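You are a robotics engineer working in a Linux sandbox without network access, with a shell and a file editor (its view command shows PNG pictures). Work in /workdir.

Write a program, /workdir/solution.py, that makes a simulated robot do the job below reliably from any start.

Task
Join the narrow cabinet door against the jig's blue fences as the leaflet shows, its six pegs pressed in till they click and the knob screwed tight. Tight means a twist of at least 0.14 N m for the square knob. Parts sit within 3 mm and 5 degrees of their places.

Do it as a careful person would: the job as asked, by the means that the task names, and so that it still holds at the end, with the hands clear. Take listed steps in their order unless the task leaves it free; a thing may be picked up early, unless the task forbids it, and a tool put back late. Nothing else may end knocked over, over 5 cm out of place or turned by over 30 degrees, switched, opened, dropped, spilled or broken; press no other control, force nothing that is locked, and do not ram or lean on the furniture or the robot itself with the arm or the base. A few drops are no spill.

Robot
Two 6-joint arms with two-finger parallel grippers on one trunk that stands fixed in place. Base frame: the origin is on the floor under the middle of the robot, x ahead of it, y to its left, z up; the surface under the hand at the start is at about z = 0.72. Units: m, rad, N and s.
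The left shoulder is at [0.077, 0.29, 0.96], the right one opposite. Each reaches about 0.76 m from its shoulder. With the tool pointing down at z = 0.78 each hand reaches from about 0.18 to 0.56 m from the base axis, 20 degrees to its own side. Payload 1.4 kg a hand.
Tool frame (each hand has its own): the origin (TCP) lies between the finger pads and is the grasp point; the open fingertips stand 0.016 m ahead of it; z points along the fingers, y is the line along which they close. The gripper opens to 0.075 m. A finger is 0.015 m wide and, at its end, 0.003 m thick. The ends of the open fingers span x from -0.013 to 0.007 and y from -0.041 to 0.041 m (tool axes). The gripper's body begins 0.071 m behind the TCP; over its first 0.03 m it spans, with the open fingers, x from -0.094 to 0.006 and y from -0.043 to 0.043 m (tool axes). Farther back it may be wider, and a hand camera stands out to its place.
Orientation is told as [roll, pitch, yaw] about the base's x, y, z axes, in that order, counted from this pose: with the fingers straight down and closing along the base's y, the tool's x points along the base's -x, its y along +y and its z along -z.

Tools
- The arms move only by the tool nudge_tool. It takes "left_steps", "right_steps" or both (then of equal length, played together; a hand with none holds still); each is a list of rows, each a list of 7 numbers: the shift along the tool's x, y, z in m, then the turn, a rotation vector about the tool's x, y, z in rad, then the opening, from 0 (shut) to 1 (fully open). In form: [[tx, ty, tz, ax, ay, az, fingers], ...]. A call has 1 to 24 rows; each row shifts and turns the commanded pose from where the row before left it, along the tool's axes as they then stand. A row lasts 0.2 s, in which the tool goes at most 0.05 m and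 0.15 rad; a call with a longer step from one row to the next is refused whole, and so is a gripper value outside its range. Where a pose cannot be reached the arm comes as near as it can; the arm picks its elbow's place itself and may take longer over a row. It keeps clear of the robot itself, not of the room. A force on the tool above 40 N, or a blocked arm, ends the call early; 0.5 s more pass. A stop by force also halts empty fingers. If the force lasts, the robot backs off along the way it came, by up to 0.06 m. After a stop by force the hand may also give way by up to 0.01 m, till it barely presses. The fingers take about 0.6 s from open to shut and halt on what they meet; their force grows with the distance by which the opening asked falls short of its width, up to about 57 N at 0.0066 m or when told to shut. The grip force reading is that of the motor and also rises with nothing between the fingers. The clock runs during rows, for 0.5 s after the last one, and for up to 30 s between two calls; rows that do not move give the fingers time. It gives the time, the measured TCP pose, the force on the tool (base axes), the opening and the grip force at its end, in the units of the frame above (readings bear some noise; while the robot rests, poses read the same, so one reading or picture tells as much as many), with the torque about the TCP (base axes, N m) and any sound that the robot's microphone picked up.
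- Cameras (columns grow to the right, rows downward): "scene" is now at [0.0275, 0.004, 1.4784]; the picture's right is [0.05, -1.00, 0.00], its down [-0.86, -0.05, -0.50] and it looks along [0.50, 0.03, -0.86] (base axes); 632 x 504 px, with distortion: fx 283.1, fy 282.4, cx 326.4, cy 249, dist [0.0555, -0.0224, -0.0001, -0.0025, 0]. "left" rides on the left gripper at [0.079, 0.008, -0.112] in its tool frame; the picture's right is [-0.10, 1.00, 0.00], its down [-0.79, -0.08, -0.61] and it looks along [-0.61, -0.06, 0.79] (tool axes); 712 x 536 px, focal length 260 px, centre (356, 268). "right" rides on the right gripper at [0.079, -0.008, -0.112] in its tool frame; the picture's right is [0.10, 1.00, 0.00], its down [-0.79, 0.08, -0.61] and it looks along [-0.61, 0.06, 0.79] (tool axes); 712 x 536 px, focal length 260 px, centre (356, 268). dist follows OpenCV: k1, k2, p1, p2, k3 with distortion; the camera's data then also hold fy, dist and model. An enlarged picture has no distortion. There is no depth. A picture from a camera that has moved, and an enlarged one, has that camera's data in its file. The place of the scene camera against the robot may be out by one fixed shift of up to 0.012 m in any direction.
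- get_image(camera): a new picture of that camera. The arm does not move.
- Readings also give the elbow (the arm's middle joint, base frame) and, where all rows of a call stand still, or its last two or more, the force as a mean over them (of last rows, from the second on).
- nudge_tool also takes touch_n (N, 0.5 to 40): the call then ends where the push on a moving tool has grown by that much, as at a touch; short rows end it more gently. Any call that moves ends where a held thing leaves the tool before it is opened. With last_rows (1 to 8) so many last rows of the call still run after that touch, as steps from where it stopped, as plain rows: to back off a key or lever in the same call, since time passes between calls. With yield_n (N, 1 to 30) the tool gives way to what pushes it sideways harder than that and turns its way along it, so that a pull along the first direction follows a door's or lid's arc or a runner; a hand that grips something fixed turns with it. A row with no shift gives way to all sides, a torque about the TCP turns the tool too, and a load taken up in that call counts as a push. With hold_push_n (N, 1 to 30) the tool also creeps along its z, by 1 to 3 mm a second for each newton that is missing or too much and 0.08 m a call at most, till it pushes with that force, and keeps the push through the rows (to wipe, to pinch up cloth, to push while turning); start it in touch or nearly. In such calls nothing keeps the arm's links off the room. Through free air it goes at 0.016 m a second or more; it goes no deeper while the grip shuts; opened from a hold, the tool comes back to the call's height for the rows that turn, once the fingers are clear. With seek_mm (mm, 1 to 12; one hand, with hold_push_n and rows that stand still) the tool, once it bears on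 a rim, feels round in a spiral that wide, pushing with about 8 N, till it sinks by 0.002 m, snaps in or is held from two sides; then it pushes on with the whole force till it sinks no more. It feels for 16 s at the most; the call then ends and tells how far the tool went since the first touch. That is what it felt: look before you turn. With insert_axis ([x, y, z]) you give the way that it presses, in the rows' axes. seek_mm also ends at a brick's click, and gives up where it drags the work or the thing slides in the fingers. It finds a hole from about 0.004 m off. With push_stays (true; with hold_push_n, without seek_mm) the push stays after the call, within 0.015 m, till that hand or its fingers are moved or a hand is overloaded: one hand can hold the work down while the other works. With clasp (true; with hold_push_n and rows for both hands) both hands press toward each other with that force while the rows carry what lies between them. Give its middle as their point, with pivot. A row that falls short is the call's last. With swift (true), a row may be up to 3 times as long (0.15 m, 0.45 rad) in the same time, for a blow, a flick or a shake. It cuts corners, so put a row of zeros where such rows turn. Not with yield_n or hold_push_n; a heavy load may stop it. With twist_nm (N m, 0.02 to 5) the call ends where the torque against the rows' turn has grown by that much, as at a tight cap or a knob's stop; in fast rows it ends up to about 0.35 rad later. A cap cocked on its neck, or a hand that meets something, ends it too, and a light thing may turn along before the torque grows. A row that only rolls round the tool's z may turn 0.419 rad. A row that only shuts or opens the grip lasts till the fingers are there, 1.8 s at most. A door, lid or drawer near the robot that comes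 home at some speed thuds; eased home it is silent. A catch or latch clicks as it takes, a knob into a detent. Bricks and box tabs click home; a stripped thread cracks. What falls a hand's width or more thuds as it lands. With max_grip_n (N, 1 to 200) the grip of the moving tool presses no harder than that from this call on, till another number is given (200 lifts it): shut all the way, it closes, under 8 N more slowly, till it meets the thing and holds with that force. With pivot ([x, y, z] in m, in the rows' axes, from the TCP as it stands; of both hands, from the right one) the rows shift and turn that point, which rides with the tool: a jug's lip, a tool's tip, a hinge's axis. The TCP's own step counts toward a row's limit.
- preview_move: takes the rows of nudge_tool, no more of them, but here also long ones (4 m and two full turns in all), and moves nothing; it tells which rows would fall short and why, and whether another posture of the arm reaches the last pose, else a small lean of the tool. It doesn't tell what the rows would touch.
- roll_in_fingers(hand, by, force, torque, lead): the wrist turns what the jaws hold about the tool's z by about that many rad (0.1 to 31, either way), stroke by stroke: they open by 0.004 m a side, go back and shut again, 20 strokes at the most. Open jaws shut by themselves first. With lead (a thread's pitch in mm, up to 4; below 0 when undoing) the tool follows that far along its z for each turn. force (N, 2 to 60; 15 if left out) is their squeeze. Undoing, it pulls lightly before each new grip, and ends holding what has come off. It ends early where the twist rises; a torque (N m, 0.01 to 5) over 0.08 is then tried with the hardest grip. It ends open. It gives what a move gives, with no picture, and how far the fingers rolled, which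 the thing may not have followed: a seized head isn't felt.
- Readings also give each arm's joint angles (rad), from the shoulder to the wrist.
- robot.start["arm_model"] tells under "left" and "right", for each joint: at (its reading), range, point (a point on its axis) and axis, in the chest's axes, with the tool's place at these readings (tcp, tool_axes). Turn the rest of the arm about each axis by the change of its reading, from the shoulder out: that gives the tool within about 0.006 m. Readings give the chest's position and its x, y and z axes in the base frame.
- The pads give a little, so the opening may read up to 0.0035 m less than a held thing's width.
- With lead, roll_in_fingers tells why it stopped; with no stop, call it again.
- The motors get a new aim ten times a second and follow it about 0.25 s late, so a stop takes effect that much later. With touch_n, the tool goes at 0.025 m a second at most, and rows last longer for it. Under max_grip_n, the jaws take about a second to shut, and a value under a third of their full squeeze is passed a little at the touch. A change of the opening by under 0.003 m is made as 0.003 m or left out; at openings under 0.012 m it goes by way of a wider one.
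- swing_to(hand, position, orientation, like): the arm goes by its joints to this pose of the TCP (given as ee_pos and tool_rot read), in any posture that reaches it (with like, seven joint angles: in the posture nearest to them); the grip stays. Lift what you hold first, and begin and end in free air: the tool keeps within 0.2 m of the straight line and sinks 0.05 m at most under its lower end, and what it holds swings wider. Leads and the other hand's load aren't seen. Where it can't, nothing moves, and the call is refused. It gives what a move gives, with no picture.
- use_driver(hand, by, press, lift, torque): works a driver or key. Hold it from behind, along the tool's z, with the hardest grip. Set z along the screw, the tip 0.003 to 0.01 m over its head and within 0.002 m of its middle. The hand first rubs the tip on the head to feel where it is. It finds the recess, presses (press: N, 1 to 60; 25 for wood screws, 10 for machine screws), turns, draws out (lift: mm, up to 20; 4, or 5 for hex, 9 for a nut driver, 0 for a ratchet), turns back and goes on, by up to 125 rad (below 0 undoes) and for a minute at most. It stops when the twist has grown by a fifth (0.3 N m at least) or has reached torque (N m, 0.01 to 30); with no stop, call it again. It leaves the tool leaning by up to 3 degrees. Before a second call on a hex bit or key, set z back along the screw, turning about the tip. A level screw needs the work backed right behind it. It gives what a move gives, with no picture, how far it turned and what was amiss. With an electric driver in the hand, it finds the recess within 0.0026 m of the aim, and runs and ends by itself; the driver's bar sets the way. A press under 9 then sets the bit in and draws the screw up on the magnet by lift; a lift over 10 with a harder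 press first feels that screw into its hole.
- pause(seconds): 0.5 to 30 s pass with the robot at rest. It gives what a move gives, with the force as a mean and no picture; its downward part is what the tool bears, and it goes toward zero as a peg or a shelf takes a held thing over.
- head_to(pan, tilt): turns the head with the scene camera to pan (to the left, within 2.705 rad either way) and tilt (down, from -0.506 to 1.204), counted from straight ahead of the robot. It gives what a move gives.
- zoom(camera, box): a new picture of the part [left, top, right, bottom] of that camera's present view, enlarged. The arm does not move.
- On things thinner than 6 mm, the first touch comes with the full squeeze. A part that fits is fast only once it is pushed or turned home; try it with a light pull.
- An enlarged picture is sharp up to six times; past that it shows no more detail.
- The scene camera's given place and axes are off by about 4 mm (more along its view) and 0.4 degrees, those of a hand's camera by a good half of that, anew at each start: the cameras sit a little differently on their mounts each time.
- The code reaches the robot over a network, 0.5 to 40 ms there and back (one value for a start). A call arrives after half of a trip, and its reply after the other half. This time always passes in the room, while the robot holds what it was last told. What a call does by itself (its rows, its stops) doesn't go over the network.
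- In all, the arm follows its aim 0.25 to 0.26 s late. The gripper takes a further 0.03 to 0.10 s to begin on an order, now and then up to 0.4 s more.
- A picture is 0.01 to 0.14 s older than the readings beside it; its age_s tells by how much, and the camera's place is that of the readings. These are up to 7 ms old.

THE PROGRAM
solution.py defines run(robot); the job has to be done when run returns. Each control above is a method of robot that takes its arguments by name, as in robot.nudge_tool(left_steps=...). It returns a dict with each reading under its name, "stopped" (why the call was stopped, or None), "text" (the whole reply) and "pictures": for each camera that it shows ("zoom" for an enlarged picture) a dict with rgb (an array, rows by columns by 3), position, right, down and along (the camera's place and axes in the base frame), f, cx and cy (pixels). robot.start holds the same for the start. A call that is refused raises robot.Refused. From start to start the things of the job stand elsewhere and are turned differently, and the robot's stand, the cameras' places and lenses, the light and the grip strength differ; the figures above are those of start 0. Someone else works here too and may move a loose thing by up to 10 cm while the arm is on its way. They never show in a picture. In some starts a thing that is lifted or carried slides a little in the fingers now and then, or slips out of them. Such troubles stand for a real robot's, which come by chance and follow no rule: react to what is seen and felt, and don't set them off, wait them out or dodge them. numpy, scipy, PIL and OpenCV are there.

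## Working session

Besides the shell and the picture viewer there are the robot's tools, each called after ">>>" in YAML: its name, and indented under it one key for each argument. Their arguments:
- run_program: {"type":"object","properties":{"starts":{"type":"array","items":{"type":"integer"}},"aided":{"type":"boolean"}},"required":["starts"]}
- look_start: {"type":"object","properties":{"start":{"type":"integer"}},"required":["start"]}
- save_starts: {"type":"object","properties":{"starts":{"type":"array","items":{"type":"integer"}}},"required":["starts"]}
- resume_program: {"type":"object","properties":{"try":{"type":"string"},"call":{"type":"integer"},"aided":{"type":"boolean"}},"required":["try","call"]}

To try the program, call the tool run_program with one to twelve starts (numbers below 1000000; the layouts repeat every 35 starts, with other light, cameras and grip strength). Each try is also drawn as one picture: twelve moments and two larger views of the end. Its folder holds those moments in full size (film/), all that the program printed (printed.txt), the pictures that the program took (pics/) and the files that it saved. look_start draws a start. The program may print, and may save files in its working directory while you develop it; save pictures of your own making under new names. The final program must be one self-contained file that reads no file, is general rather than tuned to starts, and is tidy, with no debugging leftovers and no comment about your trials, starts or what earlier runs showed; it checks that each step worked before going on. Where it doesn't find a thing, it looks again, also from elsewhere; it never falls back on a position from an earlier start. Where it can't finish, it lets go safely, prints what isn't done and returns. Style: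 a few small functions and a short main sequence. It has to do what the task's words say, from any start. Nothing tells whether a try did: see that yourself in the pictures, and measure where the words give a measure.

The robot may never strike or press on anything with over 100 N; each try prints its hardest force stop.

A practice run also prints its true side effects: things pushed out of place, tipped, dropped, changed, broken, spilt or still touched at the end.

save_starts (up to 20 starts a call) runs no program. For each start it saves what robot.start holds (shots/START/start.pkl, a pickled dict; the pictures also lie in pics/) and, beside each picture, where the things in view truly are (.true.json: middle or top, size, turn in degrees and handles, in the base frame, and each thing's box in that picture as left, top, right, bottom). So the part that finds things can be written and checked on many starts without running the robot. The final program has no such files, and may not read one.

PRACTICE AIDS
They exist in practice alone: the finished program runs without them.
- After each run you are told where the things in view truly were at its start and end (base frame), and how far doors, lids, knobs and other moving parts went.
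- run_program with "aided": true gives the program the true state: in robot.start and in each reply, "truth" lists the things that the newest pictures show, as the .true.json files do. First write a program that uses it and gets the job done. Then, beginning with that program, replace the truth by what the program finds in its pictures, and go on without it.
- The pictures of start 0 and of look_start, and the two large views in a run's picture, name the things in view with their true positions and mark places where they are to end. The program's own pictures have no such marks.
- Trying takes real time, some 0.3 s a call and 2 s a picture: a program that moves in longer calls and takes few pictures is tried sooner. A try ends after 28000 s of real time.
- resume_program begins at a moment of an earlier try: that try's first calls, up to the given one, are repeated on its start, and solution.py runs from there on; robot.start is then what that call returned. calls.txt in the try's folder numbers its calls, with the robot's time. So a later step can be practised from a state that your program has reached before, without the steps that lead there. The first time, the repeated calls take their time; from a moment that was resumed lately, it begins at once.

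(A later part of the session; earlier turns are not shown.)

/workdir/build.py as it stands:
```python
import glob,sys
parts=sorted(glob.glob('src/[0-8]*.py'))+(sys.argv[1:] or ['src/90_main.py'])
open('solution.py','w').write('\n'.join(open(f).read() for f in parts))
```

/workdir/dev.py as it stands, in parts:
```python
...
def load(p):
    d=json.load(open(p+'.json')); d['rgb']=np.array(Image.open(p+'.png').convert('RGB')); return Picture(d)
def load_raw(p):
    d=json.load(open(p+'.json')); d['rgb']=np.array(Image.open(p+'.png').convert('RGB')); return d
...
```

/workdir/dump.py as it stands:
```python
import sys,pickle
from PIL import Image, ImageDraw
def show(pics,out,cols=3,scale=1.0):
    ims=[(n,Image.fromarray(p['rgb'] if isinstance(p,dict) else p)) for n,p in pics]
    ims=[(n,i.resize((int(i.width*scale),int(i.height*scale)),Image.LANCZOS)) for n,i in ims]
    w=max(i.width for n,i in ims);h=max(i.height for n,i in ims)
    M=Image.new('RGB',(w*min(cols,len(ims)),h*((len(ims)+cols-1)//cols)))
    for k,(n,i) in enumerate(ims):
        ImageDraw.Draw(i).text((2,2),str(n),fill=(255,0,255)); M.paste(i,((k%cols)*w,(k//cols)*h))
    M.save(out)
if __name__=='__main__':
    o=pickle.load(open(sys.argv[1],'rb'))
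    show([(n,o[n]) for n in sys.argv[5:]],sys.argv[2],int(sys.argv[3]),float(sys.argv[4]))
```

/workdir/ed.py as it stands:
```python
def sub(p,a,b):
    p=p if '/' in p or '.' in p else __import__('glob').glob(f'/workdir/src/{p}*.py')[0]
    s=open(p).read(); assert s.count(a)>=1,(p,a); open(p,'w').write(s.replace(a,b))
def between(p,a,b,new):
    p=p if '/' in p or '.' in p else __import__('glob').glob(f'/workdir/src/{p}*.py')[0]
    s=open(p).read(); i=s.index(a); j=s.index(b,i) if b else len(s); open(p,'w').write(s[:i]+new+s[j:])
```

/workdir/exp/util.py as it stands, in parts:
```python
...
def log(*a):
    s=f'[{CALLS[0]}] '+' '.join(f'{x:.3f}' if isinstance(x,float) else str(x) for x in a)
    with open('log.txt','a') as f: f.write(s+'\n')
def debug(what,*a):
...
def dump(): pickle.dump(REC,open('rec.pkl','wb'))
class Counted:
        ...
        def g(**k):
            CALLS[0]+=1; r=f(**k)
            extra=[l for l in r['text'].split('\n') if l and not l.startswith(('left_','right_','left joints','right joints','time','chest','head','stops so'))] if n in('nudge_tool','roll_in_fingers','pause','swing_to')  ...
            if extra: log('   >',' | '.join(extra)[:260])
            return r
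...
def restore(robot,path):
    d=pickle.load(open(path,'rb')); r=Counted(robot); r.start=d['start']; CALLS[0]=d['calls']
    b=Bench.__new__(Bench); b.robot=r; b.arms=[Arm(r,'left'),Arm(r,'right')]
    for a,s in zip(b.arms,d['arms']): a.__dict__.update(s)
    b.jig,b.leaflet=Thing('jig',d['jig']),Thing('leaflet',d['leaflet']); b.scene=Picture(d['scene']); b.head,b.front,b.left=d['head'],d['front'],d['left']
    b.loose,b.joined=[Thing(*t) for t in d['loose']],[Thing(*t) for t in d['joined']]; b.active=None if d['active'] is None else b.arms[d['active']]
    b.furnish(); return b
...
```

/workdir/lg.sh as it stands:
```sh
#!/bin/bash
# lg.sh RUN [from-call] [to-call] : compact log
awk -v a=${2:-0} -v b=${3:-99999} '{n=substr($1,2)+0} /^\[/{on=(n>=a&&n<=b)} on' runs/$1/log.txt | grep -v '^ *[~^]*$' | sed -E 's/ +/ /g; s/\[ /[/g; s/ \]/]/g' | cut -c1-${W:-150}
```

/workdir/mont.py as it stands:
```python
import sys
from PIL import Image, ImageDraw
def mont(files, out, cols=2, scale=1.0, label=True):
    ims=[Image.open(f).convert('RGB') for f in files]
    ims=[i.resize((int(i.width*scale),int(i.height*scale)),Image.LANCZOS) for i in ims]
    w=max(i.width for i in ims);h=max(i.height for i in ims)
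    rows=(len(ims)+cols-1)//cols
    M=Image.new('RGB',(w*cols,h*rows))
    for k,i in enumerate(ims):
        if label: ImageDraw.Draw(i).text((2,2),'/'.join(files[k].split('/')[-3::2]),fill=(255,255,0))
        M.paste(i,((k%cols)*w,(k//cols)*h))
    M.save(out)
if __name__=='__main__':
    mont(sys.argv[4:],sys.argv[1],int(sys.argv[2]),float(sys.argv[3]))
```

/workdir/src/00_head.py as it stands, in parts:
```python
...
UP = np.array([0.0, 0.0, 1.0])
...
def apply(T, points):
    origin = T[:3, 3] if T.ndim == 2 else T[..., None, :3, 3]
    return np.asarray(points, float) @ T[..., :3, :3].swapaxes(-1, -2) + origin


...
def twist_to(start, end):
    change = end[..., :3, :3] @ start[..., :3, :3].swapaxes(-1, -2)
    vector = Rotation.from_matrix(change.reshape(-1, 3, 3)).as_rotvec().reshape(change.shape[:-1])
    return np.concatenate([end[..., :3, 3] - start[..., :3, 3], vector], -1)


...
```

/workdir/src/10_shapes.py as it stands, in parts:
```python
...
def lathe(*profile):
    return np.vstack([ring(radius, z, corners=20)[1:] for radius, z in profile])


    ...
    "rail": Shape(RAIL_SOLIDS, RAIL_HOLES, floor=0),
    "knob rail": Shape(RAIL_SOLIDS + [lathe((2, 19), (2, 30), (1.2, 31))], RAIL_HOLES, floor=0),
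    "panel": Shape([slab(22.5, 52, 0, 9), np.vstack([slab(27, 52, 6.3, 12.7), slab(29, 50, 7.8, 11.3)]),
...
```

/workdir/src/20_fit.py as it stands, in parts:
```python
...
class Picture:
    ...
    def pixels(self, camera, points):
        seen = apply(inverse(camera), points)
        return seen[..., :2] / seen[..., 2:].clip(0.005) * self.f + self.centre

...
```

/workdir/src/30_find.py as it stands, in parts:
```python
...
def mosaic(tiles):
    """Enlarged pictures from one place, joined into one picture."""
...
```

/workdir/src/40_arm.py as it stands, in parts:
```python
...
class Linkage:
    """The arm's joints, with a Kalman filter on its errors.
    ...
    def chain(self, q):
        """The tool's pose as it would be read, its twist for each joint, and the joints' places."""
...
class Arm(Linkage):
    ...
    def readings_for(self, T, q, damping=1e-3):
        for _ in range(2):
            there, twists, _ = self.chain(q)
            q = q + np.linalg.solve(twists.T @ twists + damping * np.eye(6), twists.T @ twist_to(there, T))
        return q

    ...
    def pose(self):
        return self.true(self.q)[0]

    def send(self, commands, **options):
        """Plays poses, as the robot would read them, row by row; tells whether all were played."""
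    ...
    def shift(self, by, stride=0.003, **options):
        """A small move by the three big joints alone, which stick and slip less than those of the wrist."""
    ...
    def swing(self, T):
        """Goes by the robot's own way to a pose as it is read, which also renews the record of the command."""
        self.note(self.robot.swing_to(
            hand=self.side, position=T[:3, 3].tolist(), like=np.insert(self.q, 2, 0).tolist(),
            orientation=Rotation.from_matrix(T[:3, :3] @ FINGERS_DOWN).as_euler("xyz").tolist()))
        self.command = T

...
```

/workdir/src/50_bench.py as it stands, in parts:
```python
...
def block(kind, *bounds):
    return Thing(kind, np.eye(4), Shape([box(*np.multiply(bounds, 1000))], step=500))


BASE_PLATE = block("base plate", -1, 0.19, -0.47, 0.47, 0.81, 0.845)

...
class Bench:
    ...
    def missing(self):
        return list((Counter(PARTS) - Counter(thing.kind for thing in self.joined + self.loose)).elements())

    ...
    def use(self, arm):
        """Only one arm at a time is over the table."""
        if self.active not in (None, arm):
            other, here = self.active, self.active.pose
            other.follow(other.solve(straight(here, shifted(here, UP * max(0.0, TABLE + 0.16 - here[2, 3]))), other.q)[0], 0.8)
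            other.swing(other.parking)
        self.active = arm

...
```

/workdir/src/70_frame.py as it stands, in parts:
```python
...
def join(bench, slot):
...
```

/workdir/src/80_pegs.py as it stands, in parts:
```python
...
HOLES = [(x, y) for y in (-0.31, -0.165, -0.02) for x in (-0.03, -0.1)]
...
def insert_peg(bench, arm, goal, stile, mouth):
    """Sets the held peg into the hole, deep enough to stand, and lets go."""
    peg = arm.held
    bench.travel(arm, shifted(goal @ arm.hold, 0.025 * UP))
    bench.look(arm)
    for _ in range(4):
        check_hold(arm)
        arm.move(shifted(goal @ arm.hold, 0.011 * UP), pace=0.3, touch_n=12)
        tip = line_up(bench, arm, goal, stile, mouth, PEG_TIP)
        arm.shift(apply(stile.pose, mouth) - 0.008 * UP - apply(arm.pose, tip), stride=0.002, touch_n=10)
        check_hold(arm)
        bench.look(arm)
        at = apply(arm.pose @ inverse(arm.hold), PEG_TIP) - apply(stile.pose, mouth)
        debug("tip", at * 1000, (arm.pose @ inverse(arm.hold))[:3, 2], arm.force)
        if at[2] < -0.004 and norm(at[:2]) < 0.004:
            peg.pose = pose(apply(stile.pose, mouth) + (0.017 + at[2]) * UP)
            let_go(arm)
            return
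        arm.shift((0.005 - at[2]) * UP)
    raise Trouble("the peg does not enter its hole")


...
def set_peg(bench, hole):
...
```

>>> run_program:
  starts: [0,17,20]

```text
start 0: the program ran to its end; ended at 270 s after 215 calls; force stops 0; side effects: none; picture: runs/023_start0/film.png
truly, at the start (base frame, m): door stile middle [0.411, 0.11, 0.729], turned -90.0 degrees; door stile middle [0.344, 0.085, 0.729], turned 87.0 degrees; door rail middle [0.398, 0.464, 0.729], turned -99.0 degrees; door rail middle [0.378, 0.33, 0.729], turned -107.0 degrees; knob rail middle [0.51, 0.411, 0.735], turned 42.0 degrees; raised panel middle [0.399, -0.322, 0.729], turned -159.0 degrees; raised panel middle [0.452, -0.163, 0.729], turned -57.0 degrees; walnut peg middle [0.573, -0.091, 0.727], turned 126.0 degrees; walnut peg middle [0.55, -0.18, 0.737], turned -90.0 degrees; walnut peg middle [0.497, -0.301, 0.727], turned 64.0 degrees; walnut peg middle [0.61, -0.093, 0.727], turned -129.0 degrees; walnut peg middle [0.6, -0.18, 0.737], turned -90.0 degrees; walnut peg middle [0.6, -0.226, 0.737], turned -90.0 degrees; square knob middle [0.665, 0.387, 0.732], turned 21.0 degrees; peg holder middle [0.575, -0.18, 0.729], turned -90.0 degrees
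truly, at the end (base frame, m): door stile middle [0.604, 0.11, 0.741], turned -90.0 degrees; door stile middle [0.344, 0.085, 0.729], turned 87.0 degrees; door rail middle [0.56, 0.255, 0.741], turned -90.0 degrees; door rail middle [0.428, 0.179, 0.732], turned 82.0 degrees; knob rail middle [0.51, 0.411, 0.735], turned 42.0 degrees; raised panel middle [0.399, -0.322, 0.729], turned -159.0 degrees; raised panel middle [0.561, 0.183, 0.741], turned -90.0 degrees; walnut peg middle [0.573, -0.091, 0.727], turned 126.0 degrees; walnut peg middle [0.55, -0.18, 0.737], turned -90.0 degrees; walnut peg middle [0.497, -0.301, 0.727], turned 64.0 degrees; walnut peg middle [0.61, -0.093, 0.727], turned -129.0 degrees; walnut peg middle [0.6, -0.18, 0.737], turned -90.0 degrees; walnut peg middle [0.6, -0.226, 0.737], turned -90.0 degrees; square knob middle [0.665, 0.387, 0.732], turned 21.0 degrees
FAILED Trouble('no rail is in sight')

start 17: the program ran to its end; ended at 276 s after 221 calls; force stops 0; side effects: none; picture: runs/023_start17/film.png
truly, at the start (base frame, m): door stile middle [0.26, 0.063, 0.729], turned -89.0 degrees; door stile middle [0.196, 0.071, 0.729], turned 90.0 degrees; door rail middle [0.303, 0.323, 0.729], turned 95.0 degrees; door rail middle [0.212, 0.324, 0.729], turned 176.0 degrees; knob rail middle [0.425, 0.31, 0.735], turned 110.0 degrees; raised panel middle [0.346, -0.4, 0.729], turned 141.0 degrees; raised panel middle [0.285, -0.259, 0.729], turned 92.0 degrees; walnut peg middle [0.355, -0.174, 0.727], turned -136.0 degrees; walnut peg middle [0.347, -0.218, 0.727], turned -145.0 degrees; walnut peg middle [0.272, -0.162, 0.727], turned 96.0 degrees; walnut peg middle [0.45, -0.184, 0.737], turned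 -90.0 degrees; walnut peg middle [0.511, -0.184, 0.727], turned -114.0 degrees; walnut peg middle [0.618, -0.309, 0.727], turned -20.0 degrees; square knob middle [0.568, 0.31, 0.732], turned 128.0 degrees; peg holder middle [0.425, -0.23, 0.729], turned -90.0 degrees; leaflet middle [0.653, -0.042, 0.853], turned -86.0 degrees
truly, at the end (base frame, m): door stile middle [0.454, 0.06, 0.741], turned -90.0 degrees; door stile middle [0.196, 0.071, 0.729], turned 90.0 degrees; door rail middle [0.41, 0.205, 0.741], turned 90.0 degrees; door rail middle [0.212, 0.324, 0.729], turned 176.0 degrees; knob rail middle [0.425, 0.31, 0.735], turned 110.0 degrees; raised panel middle [0.41, 0.133, 0.741], turned -90.0 degrees; raised panel middle [0.285, -0.259, 0.729], turned 92.0 degrees; walnut peg middle [0.355, -0.174, 0.727], turned -136.0 degrees; walnut peg middle [0.347, -0.218, 0.727], turned -145.0 degrees; walnut peg middle [0.272, -0.162, 0.727], turned 96.0 degrees; walnut peg middle [0.45, -0.184, 0.737], turned -90.0 degrees; walnut peg middle [0.511, -0.184, 0.727], turned -114.0 degrees; walnut peg middle [0.618, -0.309, 0.727], turned -20.0 degrees; square knob middle [0.568, 0.31, 0.732], turned 128.0 degrees; small teal t-shirt middle [0.387, -0.661, 0.746], its own corners (two of the hem, then the upper outer ends) [[0.405, -0.669, 0.721], [0.371, -0.61, 0.721], [0.349, -0.574, 0.725], [0.453, -0.734, 0.721]], the middle of its top edge [0.387, -0.546, 0.721], 24% lying open
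FAILED Trouble('the rail is not where it was')

start 20: the program ran to its end; ended at 602 s after 445 calls; force stops 0; side effects: none; picture: runs/023_start20/film.png
truly, at the start (base frame, m): door stile middle [0.412, 0.113, 0.729], turned -91.0 degrees; door stile middle [0.339, 0.1, 0.729], turned 94.0 degrees; door rail middle [0.525, 0.454, 0.729], turned -93.0 degrees; door rail middle [0.659, 0.377, 0.729], turned 144.0 degrees; knob rail middle [0.407, 0.398, 0.735], turned -125.0 degrees; raised panel middle [0.566, -0.322, 0.729], turned 42.0 degrees; raised panel middle [0.428, -0.269, 0.729], turned -43.0 degrees; walnut peg middle [0.452, -0.114, 0.727], turned -171.0 degrees; walnut peg middle [0.513, -0.181, 0.727], turned 109.0 degrees; walnut peg middle [0.55, -0.226, 0.737], turned -90.0 degrees; walnut peg middle [0.655, -0.116, 0.727], turned -154.0 degrees; walnut peg middle [0.6, -0.18, 0.737], turned -90.0 degrees; walnut peg middle [0.692, -0.203, 0.727], turned 99.0 degrees; square knob middle [0.646, 0.479, 0.732], turned -8.0 degrees; peg holder middle [0.575, -0.18, 0.729], turned -90.0 degrees
truly, at the end (base frame, m): door stile middle [0.604, 0.11, 0.741], turned -90.0 degrees; door stile middle [0.516, 0.11, 0.741], turned 90.0 degrees; door rail middle [0.56, 0.11, 0.741], turned -90.0 degrees; door rail middle [0.56, 0.255, 0.741], turned 90.0 degrees; knob rail middle [0.56, -0.035, 0.747], turned -90.0 degrees; raised panel middle [0.561, 0.038, 0.741], turned 90.0 degrees; raised panel middle [0.56, 0.183, 0.741], turned -90.0 degrees; walnut peg middle [0.452, -0.114, 0.727], turned -171.0 degrees; walnut peg middle [0.513, -0.181, 0.727], turned 109.0 degrees; walnut peg middle [0.55, -0.226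, 0.737], turned -90.0 degrees; walnut peg middle [0.655, -0.116, 0.727], turned -154.0 degrees; walnut peg middle [0.6, -0.18, 0.737], turned -90.0 degrees; walnut peg middle [0.692, -0.203, 0.727], turned 99.0 degrees; square knob middle [0.646, 0.479, 0.732], turned -8.0 degrees
truly, parts that move: right hall chest top drawer slides from 0 (shut) to 250 (open) mm: 0 at the start, 0 to 0 on the way, 0 at the end
done
```

```bash
cd /workdir; ./lg.sh 023_start0 | grep -v '  shift' | grep -vE " look (left|right) 0.[89]" | sed -n '3,200p' | cut -c1-130 | tail -42
```

```text
[154] shift [-2.4 1.2 -1.2] err [-1.1 1.1 0.6] dq [-1. -1. 7.] q3 1.78 [2.1 -0.2 -1.]
[155] shift [1.1 -1.1 -5.6] err [1.8 -0.3 0.8] dq [2. 22. -15.] q3 1.76 [-1.9 1. 0.4]
[156] shift [-1.8 0.3 -0.8] err [0.9 -0.1 0.8] dq [1. -1. 5.] q3 1.77 [1.3 0.2 -0.9]
[157] shift [-0.9 0.1 -0.8] err [-0.7 0.5 -1.] dq [0. 1. 2.] q3 1.77 [-0.6 0.4 0.2]
[157] beside left 22 [-5.65 0.48 -0.96]
[159] shift [8.3 -0.1 -0.] err [-3.7 0.7 -1.2] dq [-5. 16. -29.] q3 1.59 [-3.1 0.5 0.1]
[159] pushed [-0.2 0.7 -1.2 -0.1 0.5 0.2] [-3.1 0.5 0.1]
[163] o35 inspect panel 0.71 0.87 [-0.1 0. 0.]
[163] offset panel -0.118 -4.452 -0.081
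[167] shift [1.9 -0.1 1.1] err [-1.6 0.2 -1.2] dq [-1. 1. -6.] q3 1.17 [-2.2 0.5 0.2]
[168] shift [1.6 -0.2 1.2] err [0.9 -0.7 1.] dq [-1. 0. -5.] q3 1.17 [-1.7 -0.2 -0.5]
[169] shift [-0.9 0.7 -6.] err [0.1 0.9 0.9] dq [-1. 15. -6.] q3 1.16 [-2.4 0.4 0.2]
[169] beside left 22 [0.09 -4.13 0.92]
[170] nudge panel left 5.952 1.916
[176] o38 inspect panel 0.74 0.88 [-0.1 -0. 0.]
[176] offset panel -0.215 0.357 0.033
[176] JOINED panel 237.816
[176] plan rail left 2.016 0.616
[181] shift [2.4 0.3 1.] err [3.5 1. 1.3] dq [-0. -1. -5.] q3 2.36 [0.2 -0.6 -0.5]
[182] shift [-3.5 -1. -1.3] err [-2.3 -0.2 -1.] dq [2. -0. 8.] q3 2.37 [0.8 -0.1 0.3]
[183] shift [2.3 0.2 -4.] err [1.9 0.1 -0.7] dq [0. 24. -16.] q3 2.35 [-1.6 -0.5 1.]
[184] shift [-1.9 -0.1 0.7] err [0. -0.1 -0.2] dq [-0. -6. 7.] q3 2.36 [1.5 -0.3 -1.2]
[184] grasp left rail [0.38 0.33 0.72] tilt 20 miss [0. -0.1 -0.2 -0.2 0.8 0.1] [1.5 -0.3 -1.2]
[187] o40 hold rail 0.94 w39.3 [-0.3 0.2 0.5 -0. 0.2 -0.1]
[188] > stopped in row 8 (left hand): the held thing left the tool; the commanded pose is now the measured one
[189] TROUBLE travel < put_down < join < attempt Trouble('the hand was stopped on its way')
[197] TROUBLE any < fetch < join < attempt Trouble('no rail is in sight')
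[203] TROUBLE any < fetch < join < attempt Trouble('no rail is in sight')
[209] TROUBLE any < fetch < join < attempt Trouble('no rail is in sight')
[215] TROUBLE any < fetch < join < attempt Trouble('no rail is in sight')
[215] Traceback (most recent call last):
 File "solution.py", line 1711, in run
 attempt(b,join,slot); log('JOINED',slot.kind,time.time()-t0)
 File "solution.py", line 1627, in attempt
 return step(bench, *arguments)
 File "solution.py", line 1513, in join
 arm, goal = Route(bench, slot.kind, goals, 20 * np.repeat(slot.short, len(flips))).fetch()
 File "solution.py", line 1237, in fetch
 draw_out(self.bench, self.bench.any(self.kind))
 File "solution.py", line 987, in any
 raise Trouble(f"no {kind} is in sight")
<run_path>.Trouble: no rail is in sight
```

```bash
cd /workdir && ./lg.sh 023_start17 | grep -v '  shift' | grep -E "TROUBLE|drawn|plan|JOINED|offset|> " | cut -c1-150 | tail -32; echo; ./lg.sh 023_start20 | grep -E "TROUBLE|drawn|JOINED|offset|pushed|> |nudge|CHECK" | cut -c1-100
```

```text
[30] plan stile left 1.530 0.607
[54] offset stile -15.799 -5.544 0.002
[66] offset stile -0.619 -6.172 0.004
[79] offset stile -0.789 -0.541 0.044
[79] JOINED stile 118.395
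[79] plan rail left 4.936 0.649
[102] offset rail -31.868 -10.680 -0.125
[115] offset rail -30.857 -1.591 -2.406
[130] offset rail -0.162 -1.192 -0.378
[130] JOINED rail 176.571
[130] plan panel right 2.617 1.004
[154] offset panel -29.396 -3.103 -0.106
[166] offset panel 0.081 -3.060 0.081
[179] offset panel -0.252 0.013 -0.010
[179] JOINED panel 238.190
[181] TROUBLE find_again < draw_out < fetch < join < attempt Trouble('the rail is not where it was')
[182] > left hand out of reach, approached as far as the arm can: row 2 (row 2: the arm would meet the robot's body; short by 0.018 m and 0.0 rad)
[191] TROUBLE find_again < draw_out < fetch < join < attempt Trouble('the rail is not where it was')
[201] TROUBLE find_again < draw_out < fetch < join < attempt Trouble('the rail is not where it was')
[202] > left hand out of reach, approached as far as the arm can: row 1 (row 1: the arm would meet the robot's body; short by 0.006 m and 0.0 rad)
[211] TROUBLE find_again < draw_out < fetch < join < attempt Trouble('the rail is not where it was')
[221] TROUBLE find_again < draw_out < fetch < join < attempt Trouble('the rail is not where it was')
 attempt(b,join,slot); log('JOINED',slot.kind,time.time()-t0)

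[56] offset stile -34.485 -7.825 -0.280
[65] pushed [-0.7 -0.2 0.8 -0.2 0.8 0.1] [-2.6 -0.5 6.5]
[69] offset stile -0.720 -9.084 0.007
[78] nudge stile right 10.584 5.224
[84] offset stile -0.931 -1.406 0.032
[90] nudge stile right 2.906 4.782
[96] offset stile -0.860 -0.069 0.053
[96] JOINED stile 139.689
[120] offset rail -26.938 -11.908 -0.361
[126] nudge rail left 12.408 3.622
[132] offset rail -25.703 -0.375 0.022
[141] pushed [-1.1 0.3 -1.3 0.2 0.7 -0.] [-3.5 0.3 2.4]
[145] offset rail -0.388 -0.864 -0.251
[145] JOINED rail 197.824
[170] offset panel -29.169 -4.633 -0.370
[178] pushed [-0.7 -0. -0.9 0.1 0.7 0.1] [-4.8 -0.2 3.3]
[182] offset panel -0.095 -5.479 0.081
[191] nudge panel left 6.979 2.991
[197] offset panel -0.342 0.098 -0.068
[197] JOINED panel 262.567
[210] > heard: thud | stopped in row 6 (left hand): the held thing left the tool; the commanded pose
[211] TROUBLE travel < put_down < join < attempt Trouble('the hand was stopped on its way')
[224] drawn left [-0. -0.03 0.] [1.03 -21.35 -3.42 41.6 -4.16 1.2] [2.9 1. 6.3]
[250] offset rail -29.411 -10.975 0.116
[257] nudge rail left 11.475 3.582
[263] offset rail -28.821 -0.240 -2.242
[270] pushed [-0.3 -0. -1. -0. 0.3 0.1] [-3.6 -0.2 1.]
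[274] offset rail -0.352 -0.374 -0.585
[274] JOINED rail 361.587
[298] offset panel -15.293 -6.122 -0.136
[306] pushed [-0.6 1. -2.1 0.1 0.1 0.3] [1.5 -1.6 2.5]
[310] offset panel -0.017 -5.462 0.035
[318] nudge panel right 6.962 3.997
[324] offset panel -0.087 0.605 -0.014
[324] JOINED panel 423.584
[336] > stopped in row 5 (left hand): the held thing left the tool; the commanded pose is now the me
[337] TROUBLE travel < put_down < join < attempt Trouble('the hand was stopped on its way')
[368] offset knob rail -28.434 -10.933 -0.102
[377] nudge knob rail right 11.433 6.523
[383] offset knob rail -27.137 -1.224 -2.406
[391] pushed [-1.1 -0.6 -1.8 0.2 0.4 -0.7] [0.6 1. 1.2]
[395] offset knob rail -0.251 -0.464 -0.022
[395] JOINED knob rail 506.790
[417] offset stile -40.356 -3.680 -0.153
[423] nudge stile right 4.180 4.926
[429] offset stile -40.327 -0.836 -0.096
[440] pushed [-1. -0.4 1.2 -0.4 1.8 0.1] [-5.4 0.3 5.]
[444] offset stile -0.211 -0.400 0.013
[444] JOINED stile 573.041
[445] CHECKPOINT frame
```

```bash
cd /workdir && ls runs/023_start0/pics | tail -4; python3 - <<'E'
exec(open('dev.py').read())
fs=sorted(glob.glob('runs/023_start0/pics/*zoom.png'),key=lambda f:int(os.path.basename(f).split('_')[0]))
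m=mosaic([load_raw(g[:-4]) for g in fs[-6:]]); print(m.size)
c=m.pixels(m.told,np.array([.45,.15,.73])).astype(int)
cv2.imwrite('tmp/a.png',cv2.resize(m.rgb[c[1]-180:c[1]+180,c[0]-260:c[0]+260,::-1],None,fx=1.5,fy=1.5,interpolation=cv2.INTER_CUBIC))
E
ls runs/023_start17/o*|tail -1; python3 mont.py tmp/m.png 2 1.0 tmp/a.png $(ls runs/023_start17/o*|tail -1)
```

```text
246_zoom.json
246_zoom.png
247_zoom.json
247_zoom.png
[1889  902]
runs/023_start17/o043_look.jpg
```

View /workdir/tmp/m.png

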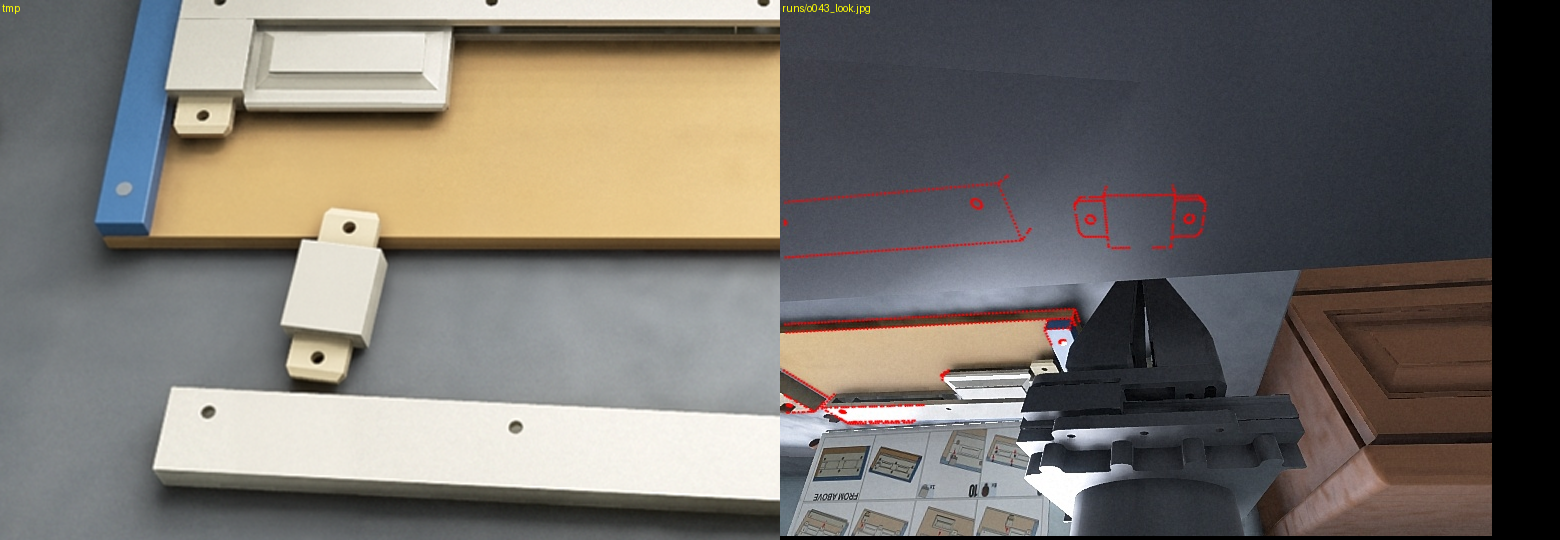

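```bash
cd /workdir
./lg.sh 023_start20 217 232 | cut -c1-130; python3 - <<'E'
from ed import *
sub('50','BASE_PLATE = block("base plate", -1, 0.19, -0.47, 0.47, 0.81, 0.845)','BASE_PLATE = block("base plate", -1, 0.19, -0.45, 0.45, 0.81, 0.92)')
E
cat > exp/e8.py <<'E'
def run(robot):
    t0=time.time()
    try:
        b=restore(robot,'/workdir/runs/023_start20/cp_frame.pkl'); log('missing',b.missing())
        for hole in HOLES[:2]:
            set_peg(b,hole); log('PEG',hole,time.time()-t0)
        b.use(None)
    except Exception as e:
        log(traceback.format_exc()); print('FAILED',repr(e))
    dump()
E
python3 build.py exp/util.py exp/e8.py; tail -3 runs/023_start20/calls.txt
```

```text
[221] o44 look left 0.82 arm [0.5 -1.8 -0.5 0. -0.2 0.] rail 0.88 [-0.1 0.5 0.5]
[223] shift [-0. -0. -5.] err [0.1 0.1 2.3] dq [0. 15. -11.] q3 0.72 [0.2 -0.1 1.3]
[224] drawn left [-0. -0.03 0.] [1.03 -21.35 -3.42 41.6 -4.16 1.2] [2.9 1. 6.3]
[226] plan rail left 2.005 0.605
[228] o45 look left 0.74 arm [0.7 -0.1 0. 0. -0.2 -0.] rail 0.90 [0.7 4.3 -0.3]
[231] shift [2.1 1.5 1.9] err [3.6 1. 2.9] dq [-2. -0. -7.] q3 1.22 [0.9 -0.1 0.9]
[232] shift [-3.6 -1. -2.9] err [-0.4 -0.5 -0.5] dq [-0. 0. 10.] q3 1.23 [-1.7 -1.5 -0.5]
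443 602.2 s swing_to
444 602.2 s zoom
445 602.4 s get_image
```

>>> resume_program:
  try: "023_start20"
  call: 445

```text
start 20: the program ran to its end; ended at 643 s after 41 calls; force stops 0; side effects: none; picture: runs/024_start20/film.png
truly, at the start (base frame, m): door stile middle [0.412, 0.113, 0.729], turned -91.0 degrees; door stile middle [0.339, 0.1, 0.729], turned 94.0 degrees; door rail middle [0.525, 0.454, 0.729], turned -93.0 degrees; door rail middle [0.659, 0.377, 0.729], turned 144.0 degrees; knob rail middle [0.407, 0.398, 0.735], turned -125.0 degrees; raised panel middle [0.566, -0.322, 0.729], turned 42.0 degrees; raised panel middle [0.428, -0.269, 0.729], turned -43.0 degrees; walnut peg middle [0.452, -0.114, 0.727], turned -171.0 degrees; walnut peg middle [0.513, -0.181, 0.727], turned 109.0 degrees; walnut peg middle [0.55, -0.226, 0.737], turned -90.0 degrees; walnut peg middle [0.655, -0.116, 0.727], turned -154.0 degrees; walnut peg middle [0.6, -0.18, 0.737], turned -90.0 degrees; walnut peg middle [0.692, -0.203, 0.727], turned 99.0 degrees; square knob middle [0.646, 0.479, 0.732], turned -8.0 degrees; peg holder middle [0.575, -0.18, 0.729], turned -90.0 degrees
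truly, at the end (base frame, m): door stile middle [0.604, 0.11, 0.741], turned -90.0 degrees; door stile middle [0.516, 0.11, 0.741], turned 90.0 degrees; door rail middle [0.56, 0.11, 0.741], turned -90.0 degrees; door rail middle [0.56, 0.255, 0.741], turned 90.0 degrees; knob rail middle [0.56, -0.035, 0.747], turned -90.0 degrees; raised panel middle [0.561, 0.038, 0.741], turned 90.0 degrees; raised panel middle [0.56, 0.183, 0.741], turned -90.0 degrees; walnut peg middle [0.452, -0.114, 0.727], turned -171.0 degrees; walnut peg middle [0.513, -0.181, 0.727], turned 109.0 degrees; walnut peg middle [0.588, -0.042, 0.758], turned -49.0 degrees; walnut peg middle [0.655, -0.116, 0.727], turned -154.0 degrees; walnut peg middle [0.601, -0.18, 0.737], turned -90.0 degrees; walnut peg middle [0.692, -0.203, 0.727], turned 99.0 degrees; square knob middle [0.646, 0.479, 0.732], turned -8.0 degrees; peg holder middle [0.576, -0.18, 0.729], turned -89.0 degrees; leaflet middle [0.825, 0.054, 0.853], turned -83.0 degrees
truly, parts that move: right hall chest top drawer slides from 0 (shut) to 250 (open) mm: 0 at the start, 0 to 0 on the way, 0 at the end
FAILED Trouble('the peg is not in its hole')
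```

```bash
cd /workdir && W=210 ./lg.sh 024_start20 | head -64
```

```text
[445] missing []
[445] plan peg right 2.830 2.703
[447] o1 look right 0.78 arm [1.1 0.5 -0.1 -0. 0.1 0.]
[447] o2 peg 0.85 [0.5 0.1 0. 0. 0. -0.3]
[450] shift [1.4 -0. 1.6] err [1.1 0.7 0.3] dq [-0. -2. -3.] q3 1.68 [0.1 0. -1.1]
[451] shift [-1.1 -0.7 -0.3] err [-1.6 -0. -1.4] dq [-1. -2. 4.] q3 1.69 [2.4 -0.2 -0.9]
[453] o3 look right 0.84 arm [0.1 -0.3 0.2 -0. -0.1 -0.1] peg 0.84 [-0.1 0.1 0.]
[454] shift [1.4 0.4 -10.8] err [-0.6 -0. -0.6] dq [0. 37. -23.] q3 1.67 [-1.7 -1. 0.2]
[455] shift [0.6 0. 0.6] err [3.9 0.9 3.1] dq [-0. -1. -1.] q3 1.66 [2.4 0.3 -1.2]
[456] shift [-3.9 -0.9 -3.1] err [-1.2 -0.6 -1.5] dq [-1. 1. 10.] q3 1.67 [-3. -0.5 2.6]
[456] grasp right peg [0.55 -0.22 0.74] tilt 30 miss [-1.2 -0.6 -1.5 -0.1 1.2 -0.1] [-3. -0.5 2.6]
[459] o4 hold peg 0.89 w12.6 [0. 0. 1. -0.1 1.8 0.]
[461] o5 look right 0.82 arm [1. 0.2 1.5 0.2 -0.1 -0.]
[462] o6 hold peg 0.89 w12.6 [-0.2 -0. 0.3 -0.3 0.1 0.2]
[464] shift [1.9 2.2 2.] err [0.9 1.7 1.4] dq [2. 2. -10.] q3 0.95 [-2.7 -2.3 0.3]
[465] shift [-1.2 -1.9 -1.5] err [-1.7 -0.9 -2.2] dq [-2. -2. 7.] q3 0.96 [3.1 2.2 -0.9]
[466] shift [2. 1.1 2.2] err [2.2 1.4 2.5] dq [0. 0. -8.] q3 0.95 [-2.6 -0.3 -0.2]
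[468] o7 look right 0.85 arm [-0. -0.1 0.4 -0.1 -0.1 -0.1] stile 0.90 [-0.3 0.4 0.]
[468] line [-2.81 -1.08 -5.98]
[469] shift [-2.8 -1.1 -3.] err [-1.7 -1. -1.8] dq [0. -1. 11.] q3 0.97 [3.1 1.9 -0.8]
[470] shift [2.1 1.2 2.] err [-1. -0.9 -1.2] dq [0. 2. -9.] q3 0.96 [-2.7 -0.9 0.3]
[471] shift [1. 0.8 1.2] err [2.6 1.7 3.5] dq [1. 0. -4.] q3 0.95 [-4.5 -1.7 -1.1]
[473] o8 look right 0.85 arm [-0.1 -0.7 -0.7 -0. 0. -0.] stile 0.89 [-0.1 0. 0.]
[473] line [-2.91 -1.27 -6.01]
[474] shift [-2.9 -1.3 -3.] err [0.6 0.1 0.8] dq [0. -1. 11.] q3 0.95 [2. 0.4 -0.3]
[475] shift [-0.3 -0. -0.7] err [-0.1 -0.8 -0.6] dq [0. 1. 0.] q3 0.96 [-2.4 -1.3 0.1]
[476] shift [0.2 0.9 0.6] err [0.4 0.2 0.8] dq [1. -0. -2.] q3 0.96 [0. 0. -0.3]
[478] o9 look right 0.86 arm [-0. -0.3 -0.3 0. 0.1 0.] stile 0.91 [-0. -0. -0.]
[478] line [-0.48 -0.02 -3.61]
[479] shift [-0.5 -0. -11.6] err [0.5 0.1 3.3] dq [0. 31. -17.] q3 0.94 [-5. -2.4 4.6]
[480] o10 hold peg 0.70 w12.6 [-0.1 0.1 -0. -0.1 -1.9 0.]
[481] o11 look right 0.86 arm [-0. -0. 1. -0. 0. -0.]
[481] tip [0.72 0.34 -4.03] [-0.02 -0.01 1.] [-5. -2.4 4.6]
[486] o12 look right 0.75 arm [-0.3 -0.2 -0.3 -0. 0. -0.1] peg 0.10 [0.2 -0.2 0.]
[486] Traceback (most recent call last):
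 File "solution.py", line 1709, in run
 set_peg(b,hole); log('PEG',hole,time.time()-t0)
 File "solution.py", line 1607, in set_peg
 press_peg(bench, peg, stile, mouth)
 File "solution.py", line 1578, in press_peg
 proud = peg_height(bench, arm, peg, stile, mouth)
 File "solution.py", line 1593, in peg_height
 raise Trouble("the peg is not in its hole")
<run_path>.Trouble: the peg is not in its hole
```

```bash
cd /workdir && python3 - <<'E'
import cv2,numpy as np
r='runs/024_start20/'
a=cv2.imread(r+'o009_look.jpg')[:,712:]; b=cv2.imread(r+'o010_hold.jpg'); c=cv2.imread(r+'o006_hold.jpg'); d=cv2.imread(r+'o012_look.jpg')[:,712:]
cv2.imwrite('tmp/m.png',np.vstack([np.hstack([c,a]),np.hstack([b,d])]))
E
```

```text
(no output)
```

View /workdir/tmp/m.png

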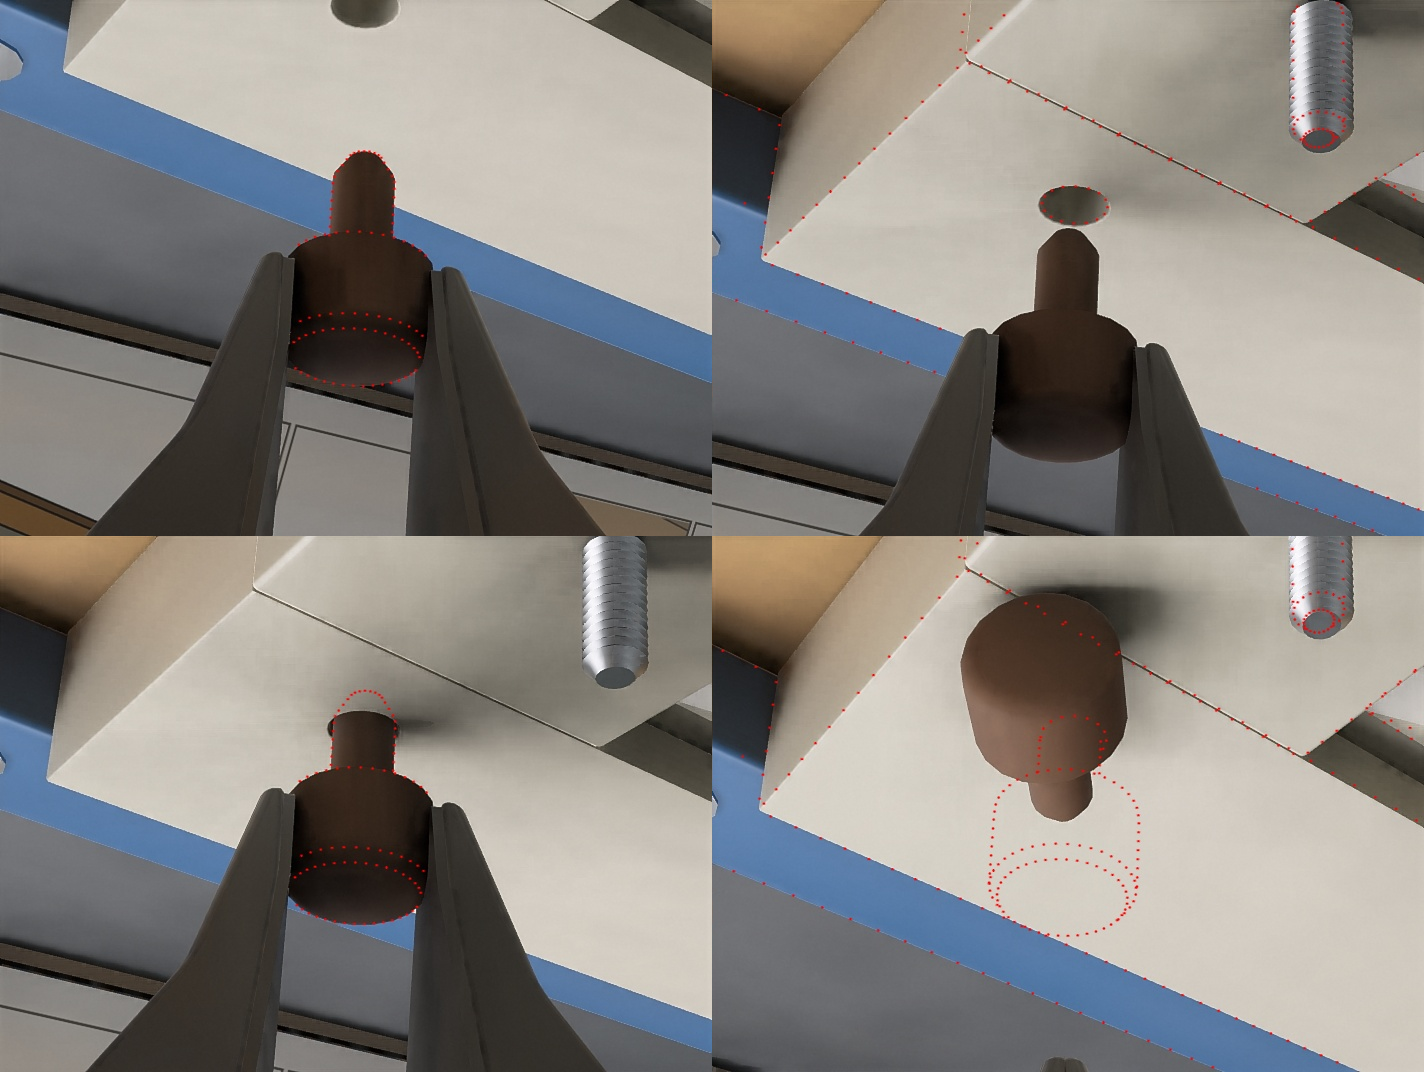

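```bash
cd /workdir && cat > t_k.py <<'E'
exec(open('dev.py').read())
start=pickle.load(open('shots/0/start.pkl','rb'))
R=pickle.load(open(f'runs/{sys.argv[1]}/rec.pkl','rb')); a,b=map(int,sys.argv[2:4])
st=pickle.load(open('runs/023_start20/cp_frame.pkl','rb'))['start']
L={h:Linkage(st,h) for h in('left','right')}
f=lambda v:' '.join('%5.1f'%x for x in v)
for r in R:
    if a<=r['call']<=b:
        l=L[r['side']]; rf=lambda T:Arm.readings_for(l,T,r['q'],1e-7)
        T,J,_=l.chain(r['q']); w=np.r_[r['reply'][r['side']+'_ft_force'],r['reply'][r['side']+'_moment']]
        print(r['call'],r['by'][:6],'dc',f((rf(r['c'])-rf(r['c0']))*1000),'| dq',f((r['q']-r['q0'])*1000),'| lead',f(r['lead']*1000),'| tau',f(J.T@w*10))
E
python3 t_k.py 024_start20 448 484
```

```text
448 follow dc  -5.3  38.5  24.5 -64.2   3.4 -17.9 | dq  -7.9  40.8  22.0 -63.6  -2.2  -8.5 | lead  -1.9   0.9   2.2  -7.3  -1.5  -6.2 | tau   2.2  -6.2  -4.3  -1.3  -0.7   0.8
449 follow dc   0.2  29.3   8.6 -37.7  14.2  14.6 | dq  -0.3  28.5   3.4 -30.3   5.1   4.9 | lead  -1.4   1.7   7.4 -14.7   7.6   3.5 | tau  -0.5  -2.1  -1.1  -0.2   0.0  -0.5
450 settle dc   1.0 -12.1 -15.6  14.7  -7.6  -3.5 | dq   2.1  -2.5  -4.9  -3.7   0.1  -1.1 | lead  -2.5  -7.9  -3.3   3.7  -0.1   1.1 | tau   0.4   4.9   2.7   0.6  -0.2  -0.5
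451 settle dc  -1.0  -0.6  13.0  -3.7   0.1  -1.1 | dq  -2.3  -1.1   7.0   2.2  -1.4  -0.7 | lead  -1.2  -7.4   2.6  -2.2   1.4   0.7 | tau  -2.5   0.1  -6.0  -4.3   0.9  -0.5
454 pick dc   1.6  51.8 -30.9   2.2  -1.4  -0.7 | dq   1.4  38.0 -18.9  -4.1   0.0   0.4 | lead  -1.0   6.3  -9.4   4.1  -0.0  -0.4 | tau  -3.6   2.9   6.6   4.2   0.7   0.0
455 settle dc   0.9 -15.1   3.1  -4.1   0.0   0.4 | dq   1.8  -1.4 -13.1   2.4   0.8   0.4 | lead  -1.9  -7.3   6.9  -2.4  -0.8  -0.4 | tau  -0.2   1.1  -5.6  -4.3   0.1  -0.2
456 settle dc  -1.7  14.6   8.6   2.4   0.8   0.4 | dq  -4.0   2.9  14.6  -2.1  -3.2  -1.7 | lead   0.4   4.4   0.8   2.1   3.2   1.7 | tau  -0.6  -5.9   4.7   5.1   0.2   0.4
457 pick dc   0.0   0.0   0.0   0.0   0.0   0.0 | dq   1.7   1.7  -2.3   0.4   2.9   1.5 | lead  -1.3   2.7   3.2   1.7   0.3   0.2 | tau   1.2  -9.8  -5.0  -1.2  -0.6   0.3
458 follow dc  -0.2 -87.7 -33.4 108.4  -1.1  -2.1 | dq  -1.3 -74.7 -31.1 102.8  -0.4  -0.1 | lead  -0.3 -10.4   0.9   7.4  -0.4  -1.9 | tau   5.2   6.2   5.6   2.3  -1.8   0.3
460 follow dc 345.3 411.1 -793.5 355.9  42.1  83.0 | dq 325.0 355.6 -708.0 310.0  28.1  61.3 | lead  -2.6   9.1 -10.7  15.4   2.2   0.3 | tau   4.4  -4.3  -2.3  -0.4  -1.2   0.1
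463 follow dc   1.2  14.6  43.8 -64.6   8.7 -18.7 | dq  -1.6  19.4  34.2 -39.6   4.7 -12.7 | lead   0.1   4.2  -1.2  -9.6   6.2  -5.8 | tau  -0.5   7.1  11.1   8.6  -0.1   0.1
464 settle dc   3.0   3.6 -14.8   9.6  -6.2   5.8 | dq   3.7   3.4 -17.2  -0.2  -2.1   0.9 | lead  -0.6   4.4   1.2   0.2   2.1  -0.9 | tau  -4.9   4.2   9.0   7.6   0.9  -0.0
465 settle dc  -5.2 -14.3  11.9  -0.2  -2.1   0.9 | dq  -4.8  -3.6  14.4   0.2   0.5  -0.1 | lead  -0.9  -6.3  -1.3  -0.2  -0.5   0.1 | tau   3.3  -1.4  -7.9  -7.7  -0.7   0.2
466 settle dc   1.1   6.7 -12.0   0.2   0.5  -0.1 | dq   1.0  -0.0 -14.5  -3.4  -1.2  -0.4 | lead  -0.8   0.4   1.2   3.4   1.2   0.4 | tau   5.1   5.0   7.4   5.4  -1.6   0.7
469 settle dc   1.2  -7.3  14.9  -3.4  -1.2  -0.4 | dq   0.9  -3.8  21.6  -2.8   1.6   1.3 | lead  -0.5  -3.0  -5.4   2.8  -1.6  -1.3 | tau   1.8  -1.4  -7.5  -7.1  -0.4   0.1
470 settle dc   0.8  12.7  -9.0  -2.8   1.6   1.3 | dq  -0.8   3.6  -5.8   1.3  -0.4  -0.6 | lead   1.0   6.1  -8.6  -1.3   0.4   0.6 | tau   2.4   3.2   7.3   6.2  -0.6   0.2
471 settle dc   2.5  -5.8  -0.7   1.3  -0.4  -0.6 | dq   2.7   1.2 -15.4   0.2   0.9   0.9 | lead   0.8  -0.8   6.1  -0.2  -0.9  -0.9 | tau   2.6  14.1  17.1  11.5  -0.8   0.7
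474 settle dc  -0.6  -8.1  10.9   0.2   0.9   0.9 | dq  -0.2  -1.9   8.6   2.4  -0.8  -0.4 | lead   0.5  -7.0   8.3  -2.4   0.8   0.4 | tau  -3.1  -1.6  -4.6  -4.1   0.8  -0.3
475 settle dc  -0.2  14.4  -7.9   2.4  -0.8  -0.4 | dq  -2.3   1.2   3.1  -1.3  -0.1  -0.4 | lead   2.6   6.2  -2.7   1.3   0.1   0.4 | tau  -0.4   4.1   7.6   6.1   0.3  -0.2
476 settle dc   1.6  -6.2  -4.6  -1.3  -0.1  -0.4 | dq   3.6  -1.9  -2.7  -0.6   2.7   1.5 | lead   0.6   1.9  -4.6   0.6  -2.7  -1.5 | tau   0.0   1.6   0.9   0.1  -0.0   0.0
479 insert dc  -0.3  35.5 -17.9  -0.6   2.7   1.5 | dq  -0.8  24.1 -14.4   0.4  -4.0  -0.9 | lead   1.1  13.3  -8.1  -0.4   4.0   0.9 | tau   0.8 -15.8   1.4   9.1  -0.6   0.2
482 let_go dc   0.0   0.0   0.0   0.0   0.0   0.0 | dq  -1.2  -1.9  -1.6   3.5  -0.7  -1.1 | lead   2.3  15.2  -6.5  -3.9   4.7   1.9 | tau   1.9   2.5   1.1  -0.0  -0.5   0.4
483 follow dc  -4.5 -66.5 -53.7 111.4  -2.4  -4.5 | dq  -3.6 -40.0 -68.5 103.5   1.5  -0.4 | lead   1.5 -11.5   8.7   3.8   0.9  -2.2 | tau   0.3  -1.0  -4.5  -4.7   0.1  -0.1
484 follow dc   1.8  54.6 -33.1 -20.7 -16.2  14.2 | dq   2.5  40.5 -28.5 -14.6 -12.7   2.2 | lead   0.7   2.6   4.1  -2.2  -2.6   9.8 | tau  -2.3   4.3   8.1   7.1   0.5  -0.4
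```

```bash
cd /workdir && python3 - <<'E'
from ed import *
sub('80',"""        arm.shift(apply(stile.pose, mouth) - 0.008 * UP - apply(arm.pose, tip), stride=0.002, touch_n=10)
""","""        before = arm.pose
        arm.send([arm.command] * 2, hold_push_n=22, seek_mm=3, insert_axis=(-arm.pose[2, :3]).tolist())
        debug("sought", twist_to(before, arm.pose) * 1000, arm.force, list(arm.reply))
        arm.swing(arm.read)
""")
sub('10','lathe((2, 19), (2, 30), (1.2, 31))','lathe((2.4, 19), (2.4, 29.8), (1.4, 31.2))')
sub('exp/util.py',"[:260]","[:400]")
E
python3 build.py exp/util.py exp/e8.py
```

```text
(no output)
```

>>> resume_program:
  try: "023_start20"
  call: 445

```text
start 20: the program ran to its end; ended at 759 s after 136 calls; force stops 0; side effects: cd peg2 is still touched; picture: runs/025_start20/film.png
truly, at the start (base frame, m): door stile middle [0.412, 0.113, 0.729], turned -91.0 degrees; door stile middle [0.339, 0.1, 0.729], turned 94.0 degrees; door rail middle [0.525, 0.454, 0.729], turned -93.0 degrees; door rail middle [0.659, 0.377, 0.729], turned 144.0 degrees; knob rail middle [0.407, 0.398, 0.735], turned -125.0 degrees; raised panel middle [0.566, -0.322, 0.729], turned 42.0 degrees; raised panel middle [0.428, -0.269, 0.729], turned -43.0 degrees; walnut peg middle [0.452, -0.114, 0.727], turned -171.0 degrees; walnut peg middle [0.513, -0.181, 0.727], turned 109.0 degrees; walnut peg middle [0.55, -0.226, 0.737], turned -90.0 degrees; walnut peg middle [0.655, -0.116, 0.727], turned -154.0 degrees; walnut peg middle [0.6, -0.18, 0.737], turned -90.0 degrees; walnut peg middle [0.692, -0.203, 0.727], turned 99.0 degrees; square knob middle [0.646, 0.479, 0.732], turned -8.0 degrees; peg holder middle [0.575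, -0.18, 0.729], turned -90.0 degrees
truly, at the end (base frame, m): door stile middle [0.601, 0.106, 0.741], turned -91.0 degrees; door stile middle [0.51, 0.108, 0.741], turned 88.0 degrees; door rail middle [0.555, 0.107, 0.741], turned -91.0 degrees; door rail middle [0.559, 0.252, 0.741], turned 89.0 degrees; knob rail middle [0.55, -0.038, 0.747], turned -91.0 degrees; raised panel middle [0.552, 0.034, 0.741], turned 88.0 degrees; raised panel middle [0.557, 0.179, 0.741], turned -92.0 degrees; walnut peg middle [0.452, -0.114, 0.727], turned -171.0 degrees; walnut peg middle [0.513, -0.181, 0.727], turned 109.0 degrees; walnut peg middle [0.586, -0.041, 0.764], turned -66.0 degrees; walnut peg middle [0.655, -0.116, 0.727], turned -154.0 degrees; walnut peg middle [0.601, -0.18, 0.737], turned -89.0 degrees; walnut peg middle [0.692, -0.203, 0.727], turned 99.0 degrees; square knob middle [0.646, 0.479, 0.732], turned -8.0 degrees; peg holder middle [0.576, -0.18, 0.729], turned -89.0 degrees; leaflet middle [0.825, 0.054, 0.853], turned -83.0 degrees
FAILED Trouble('the peg does not enter its hole')
```

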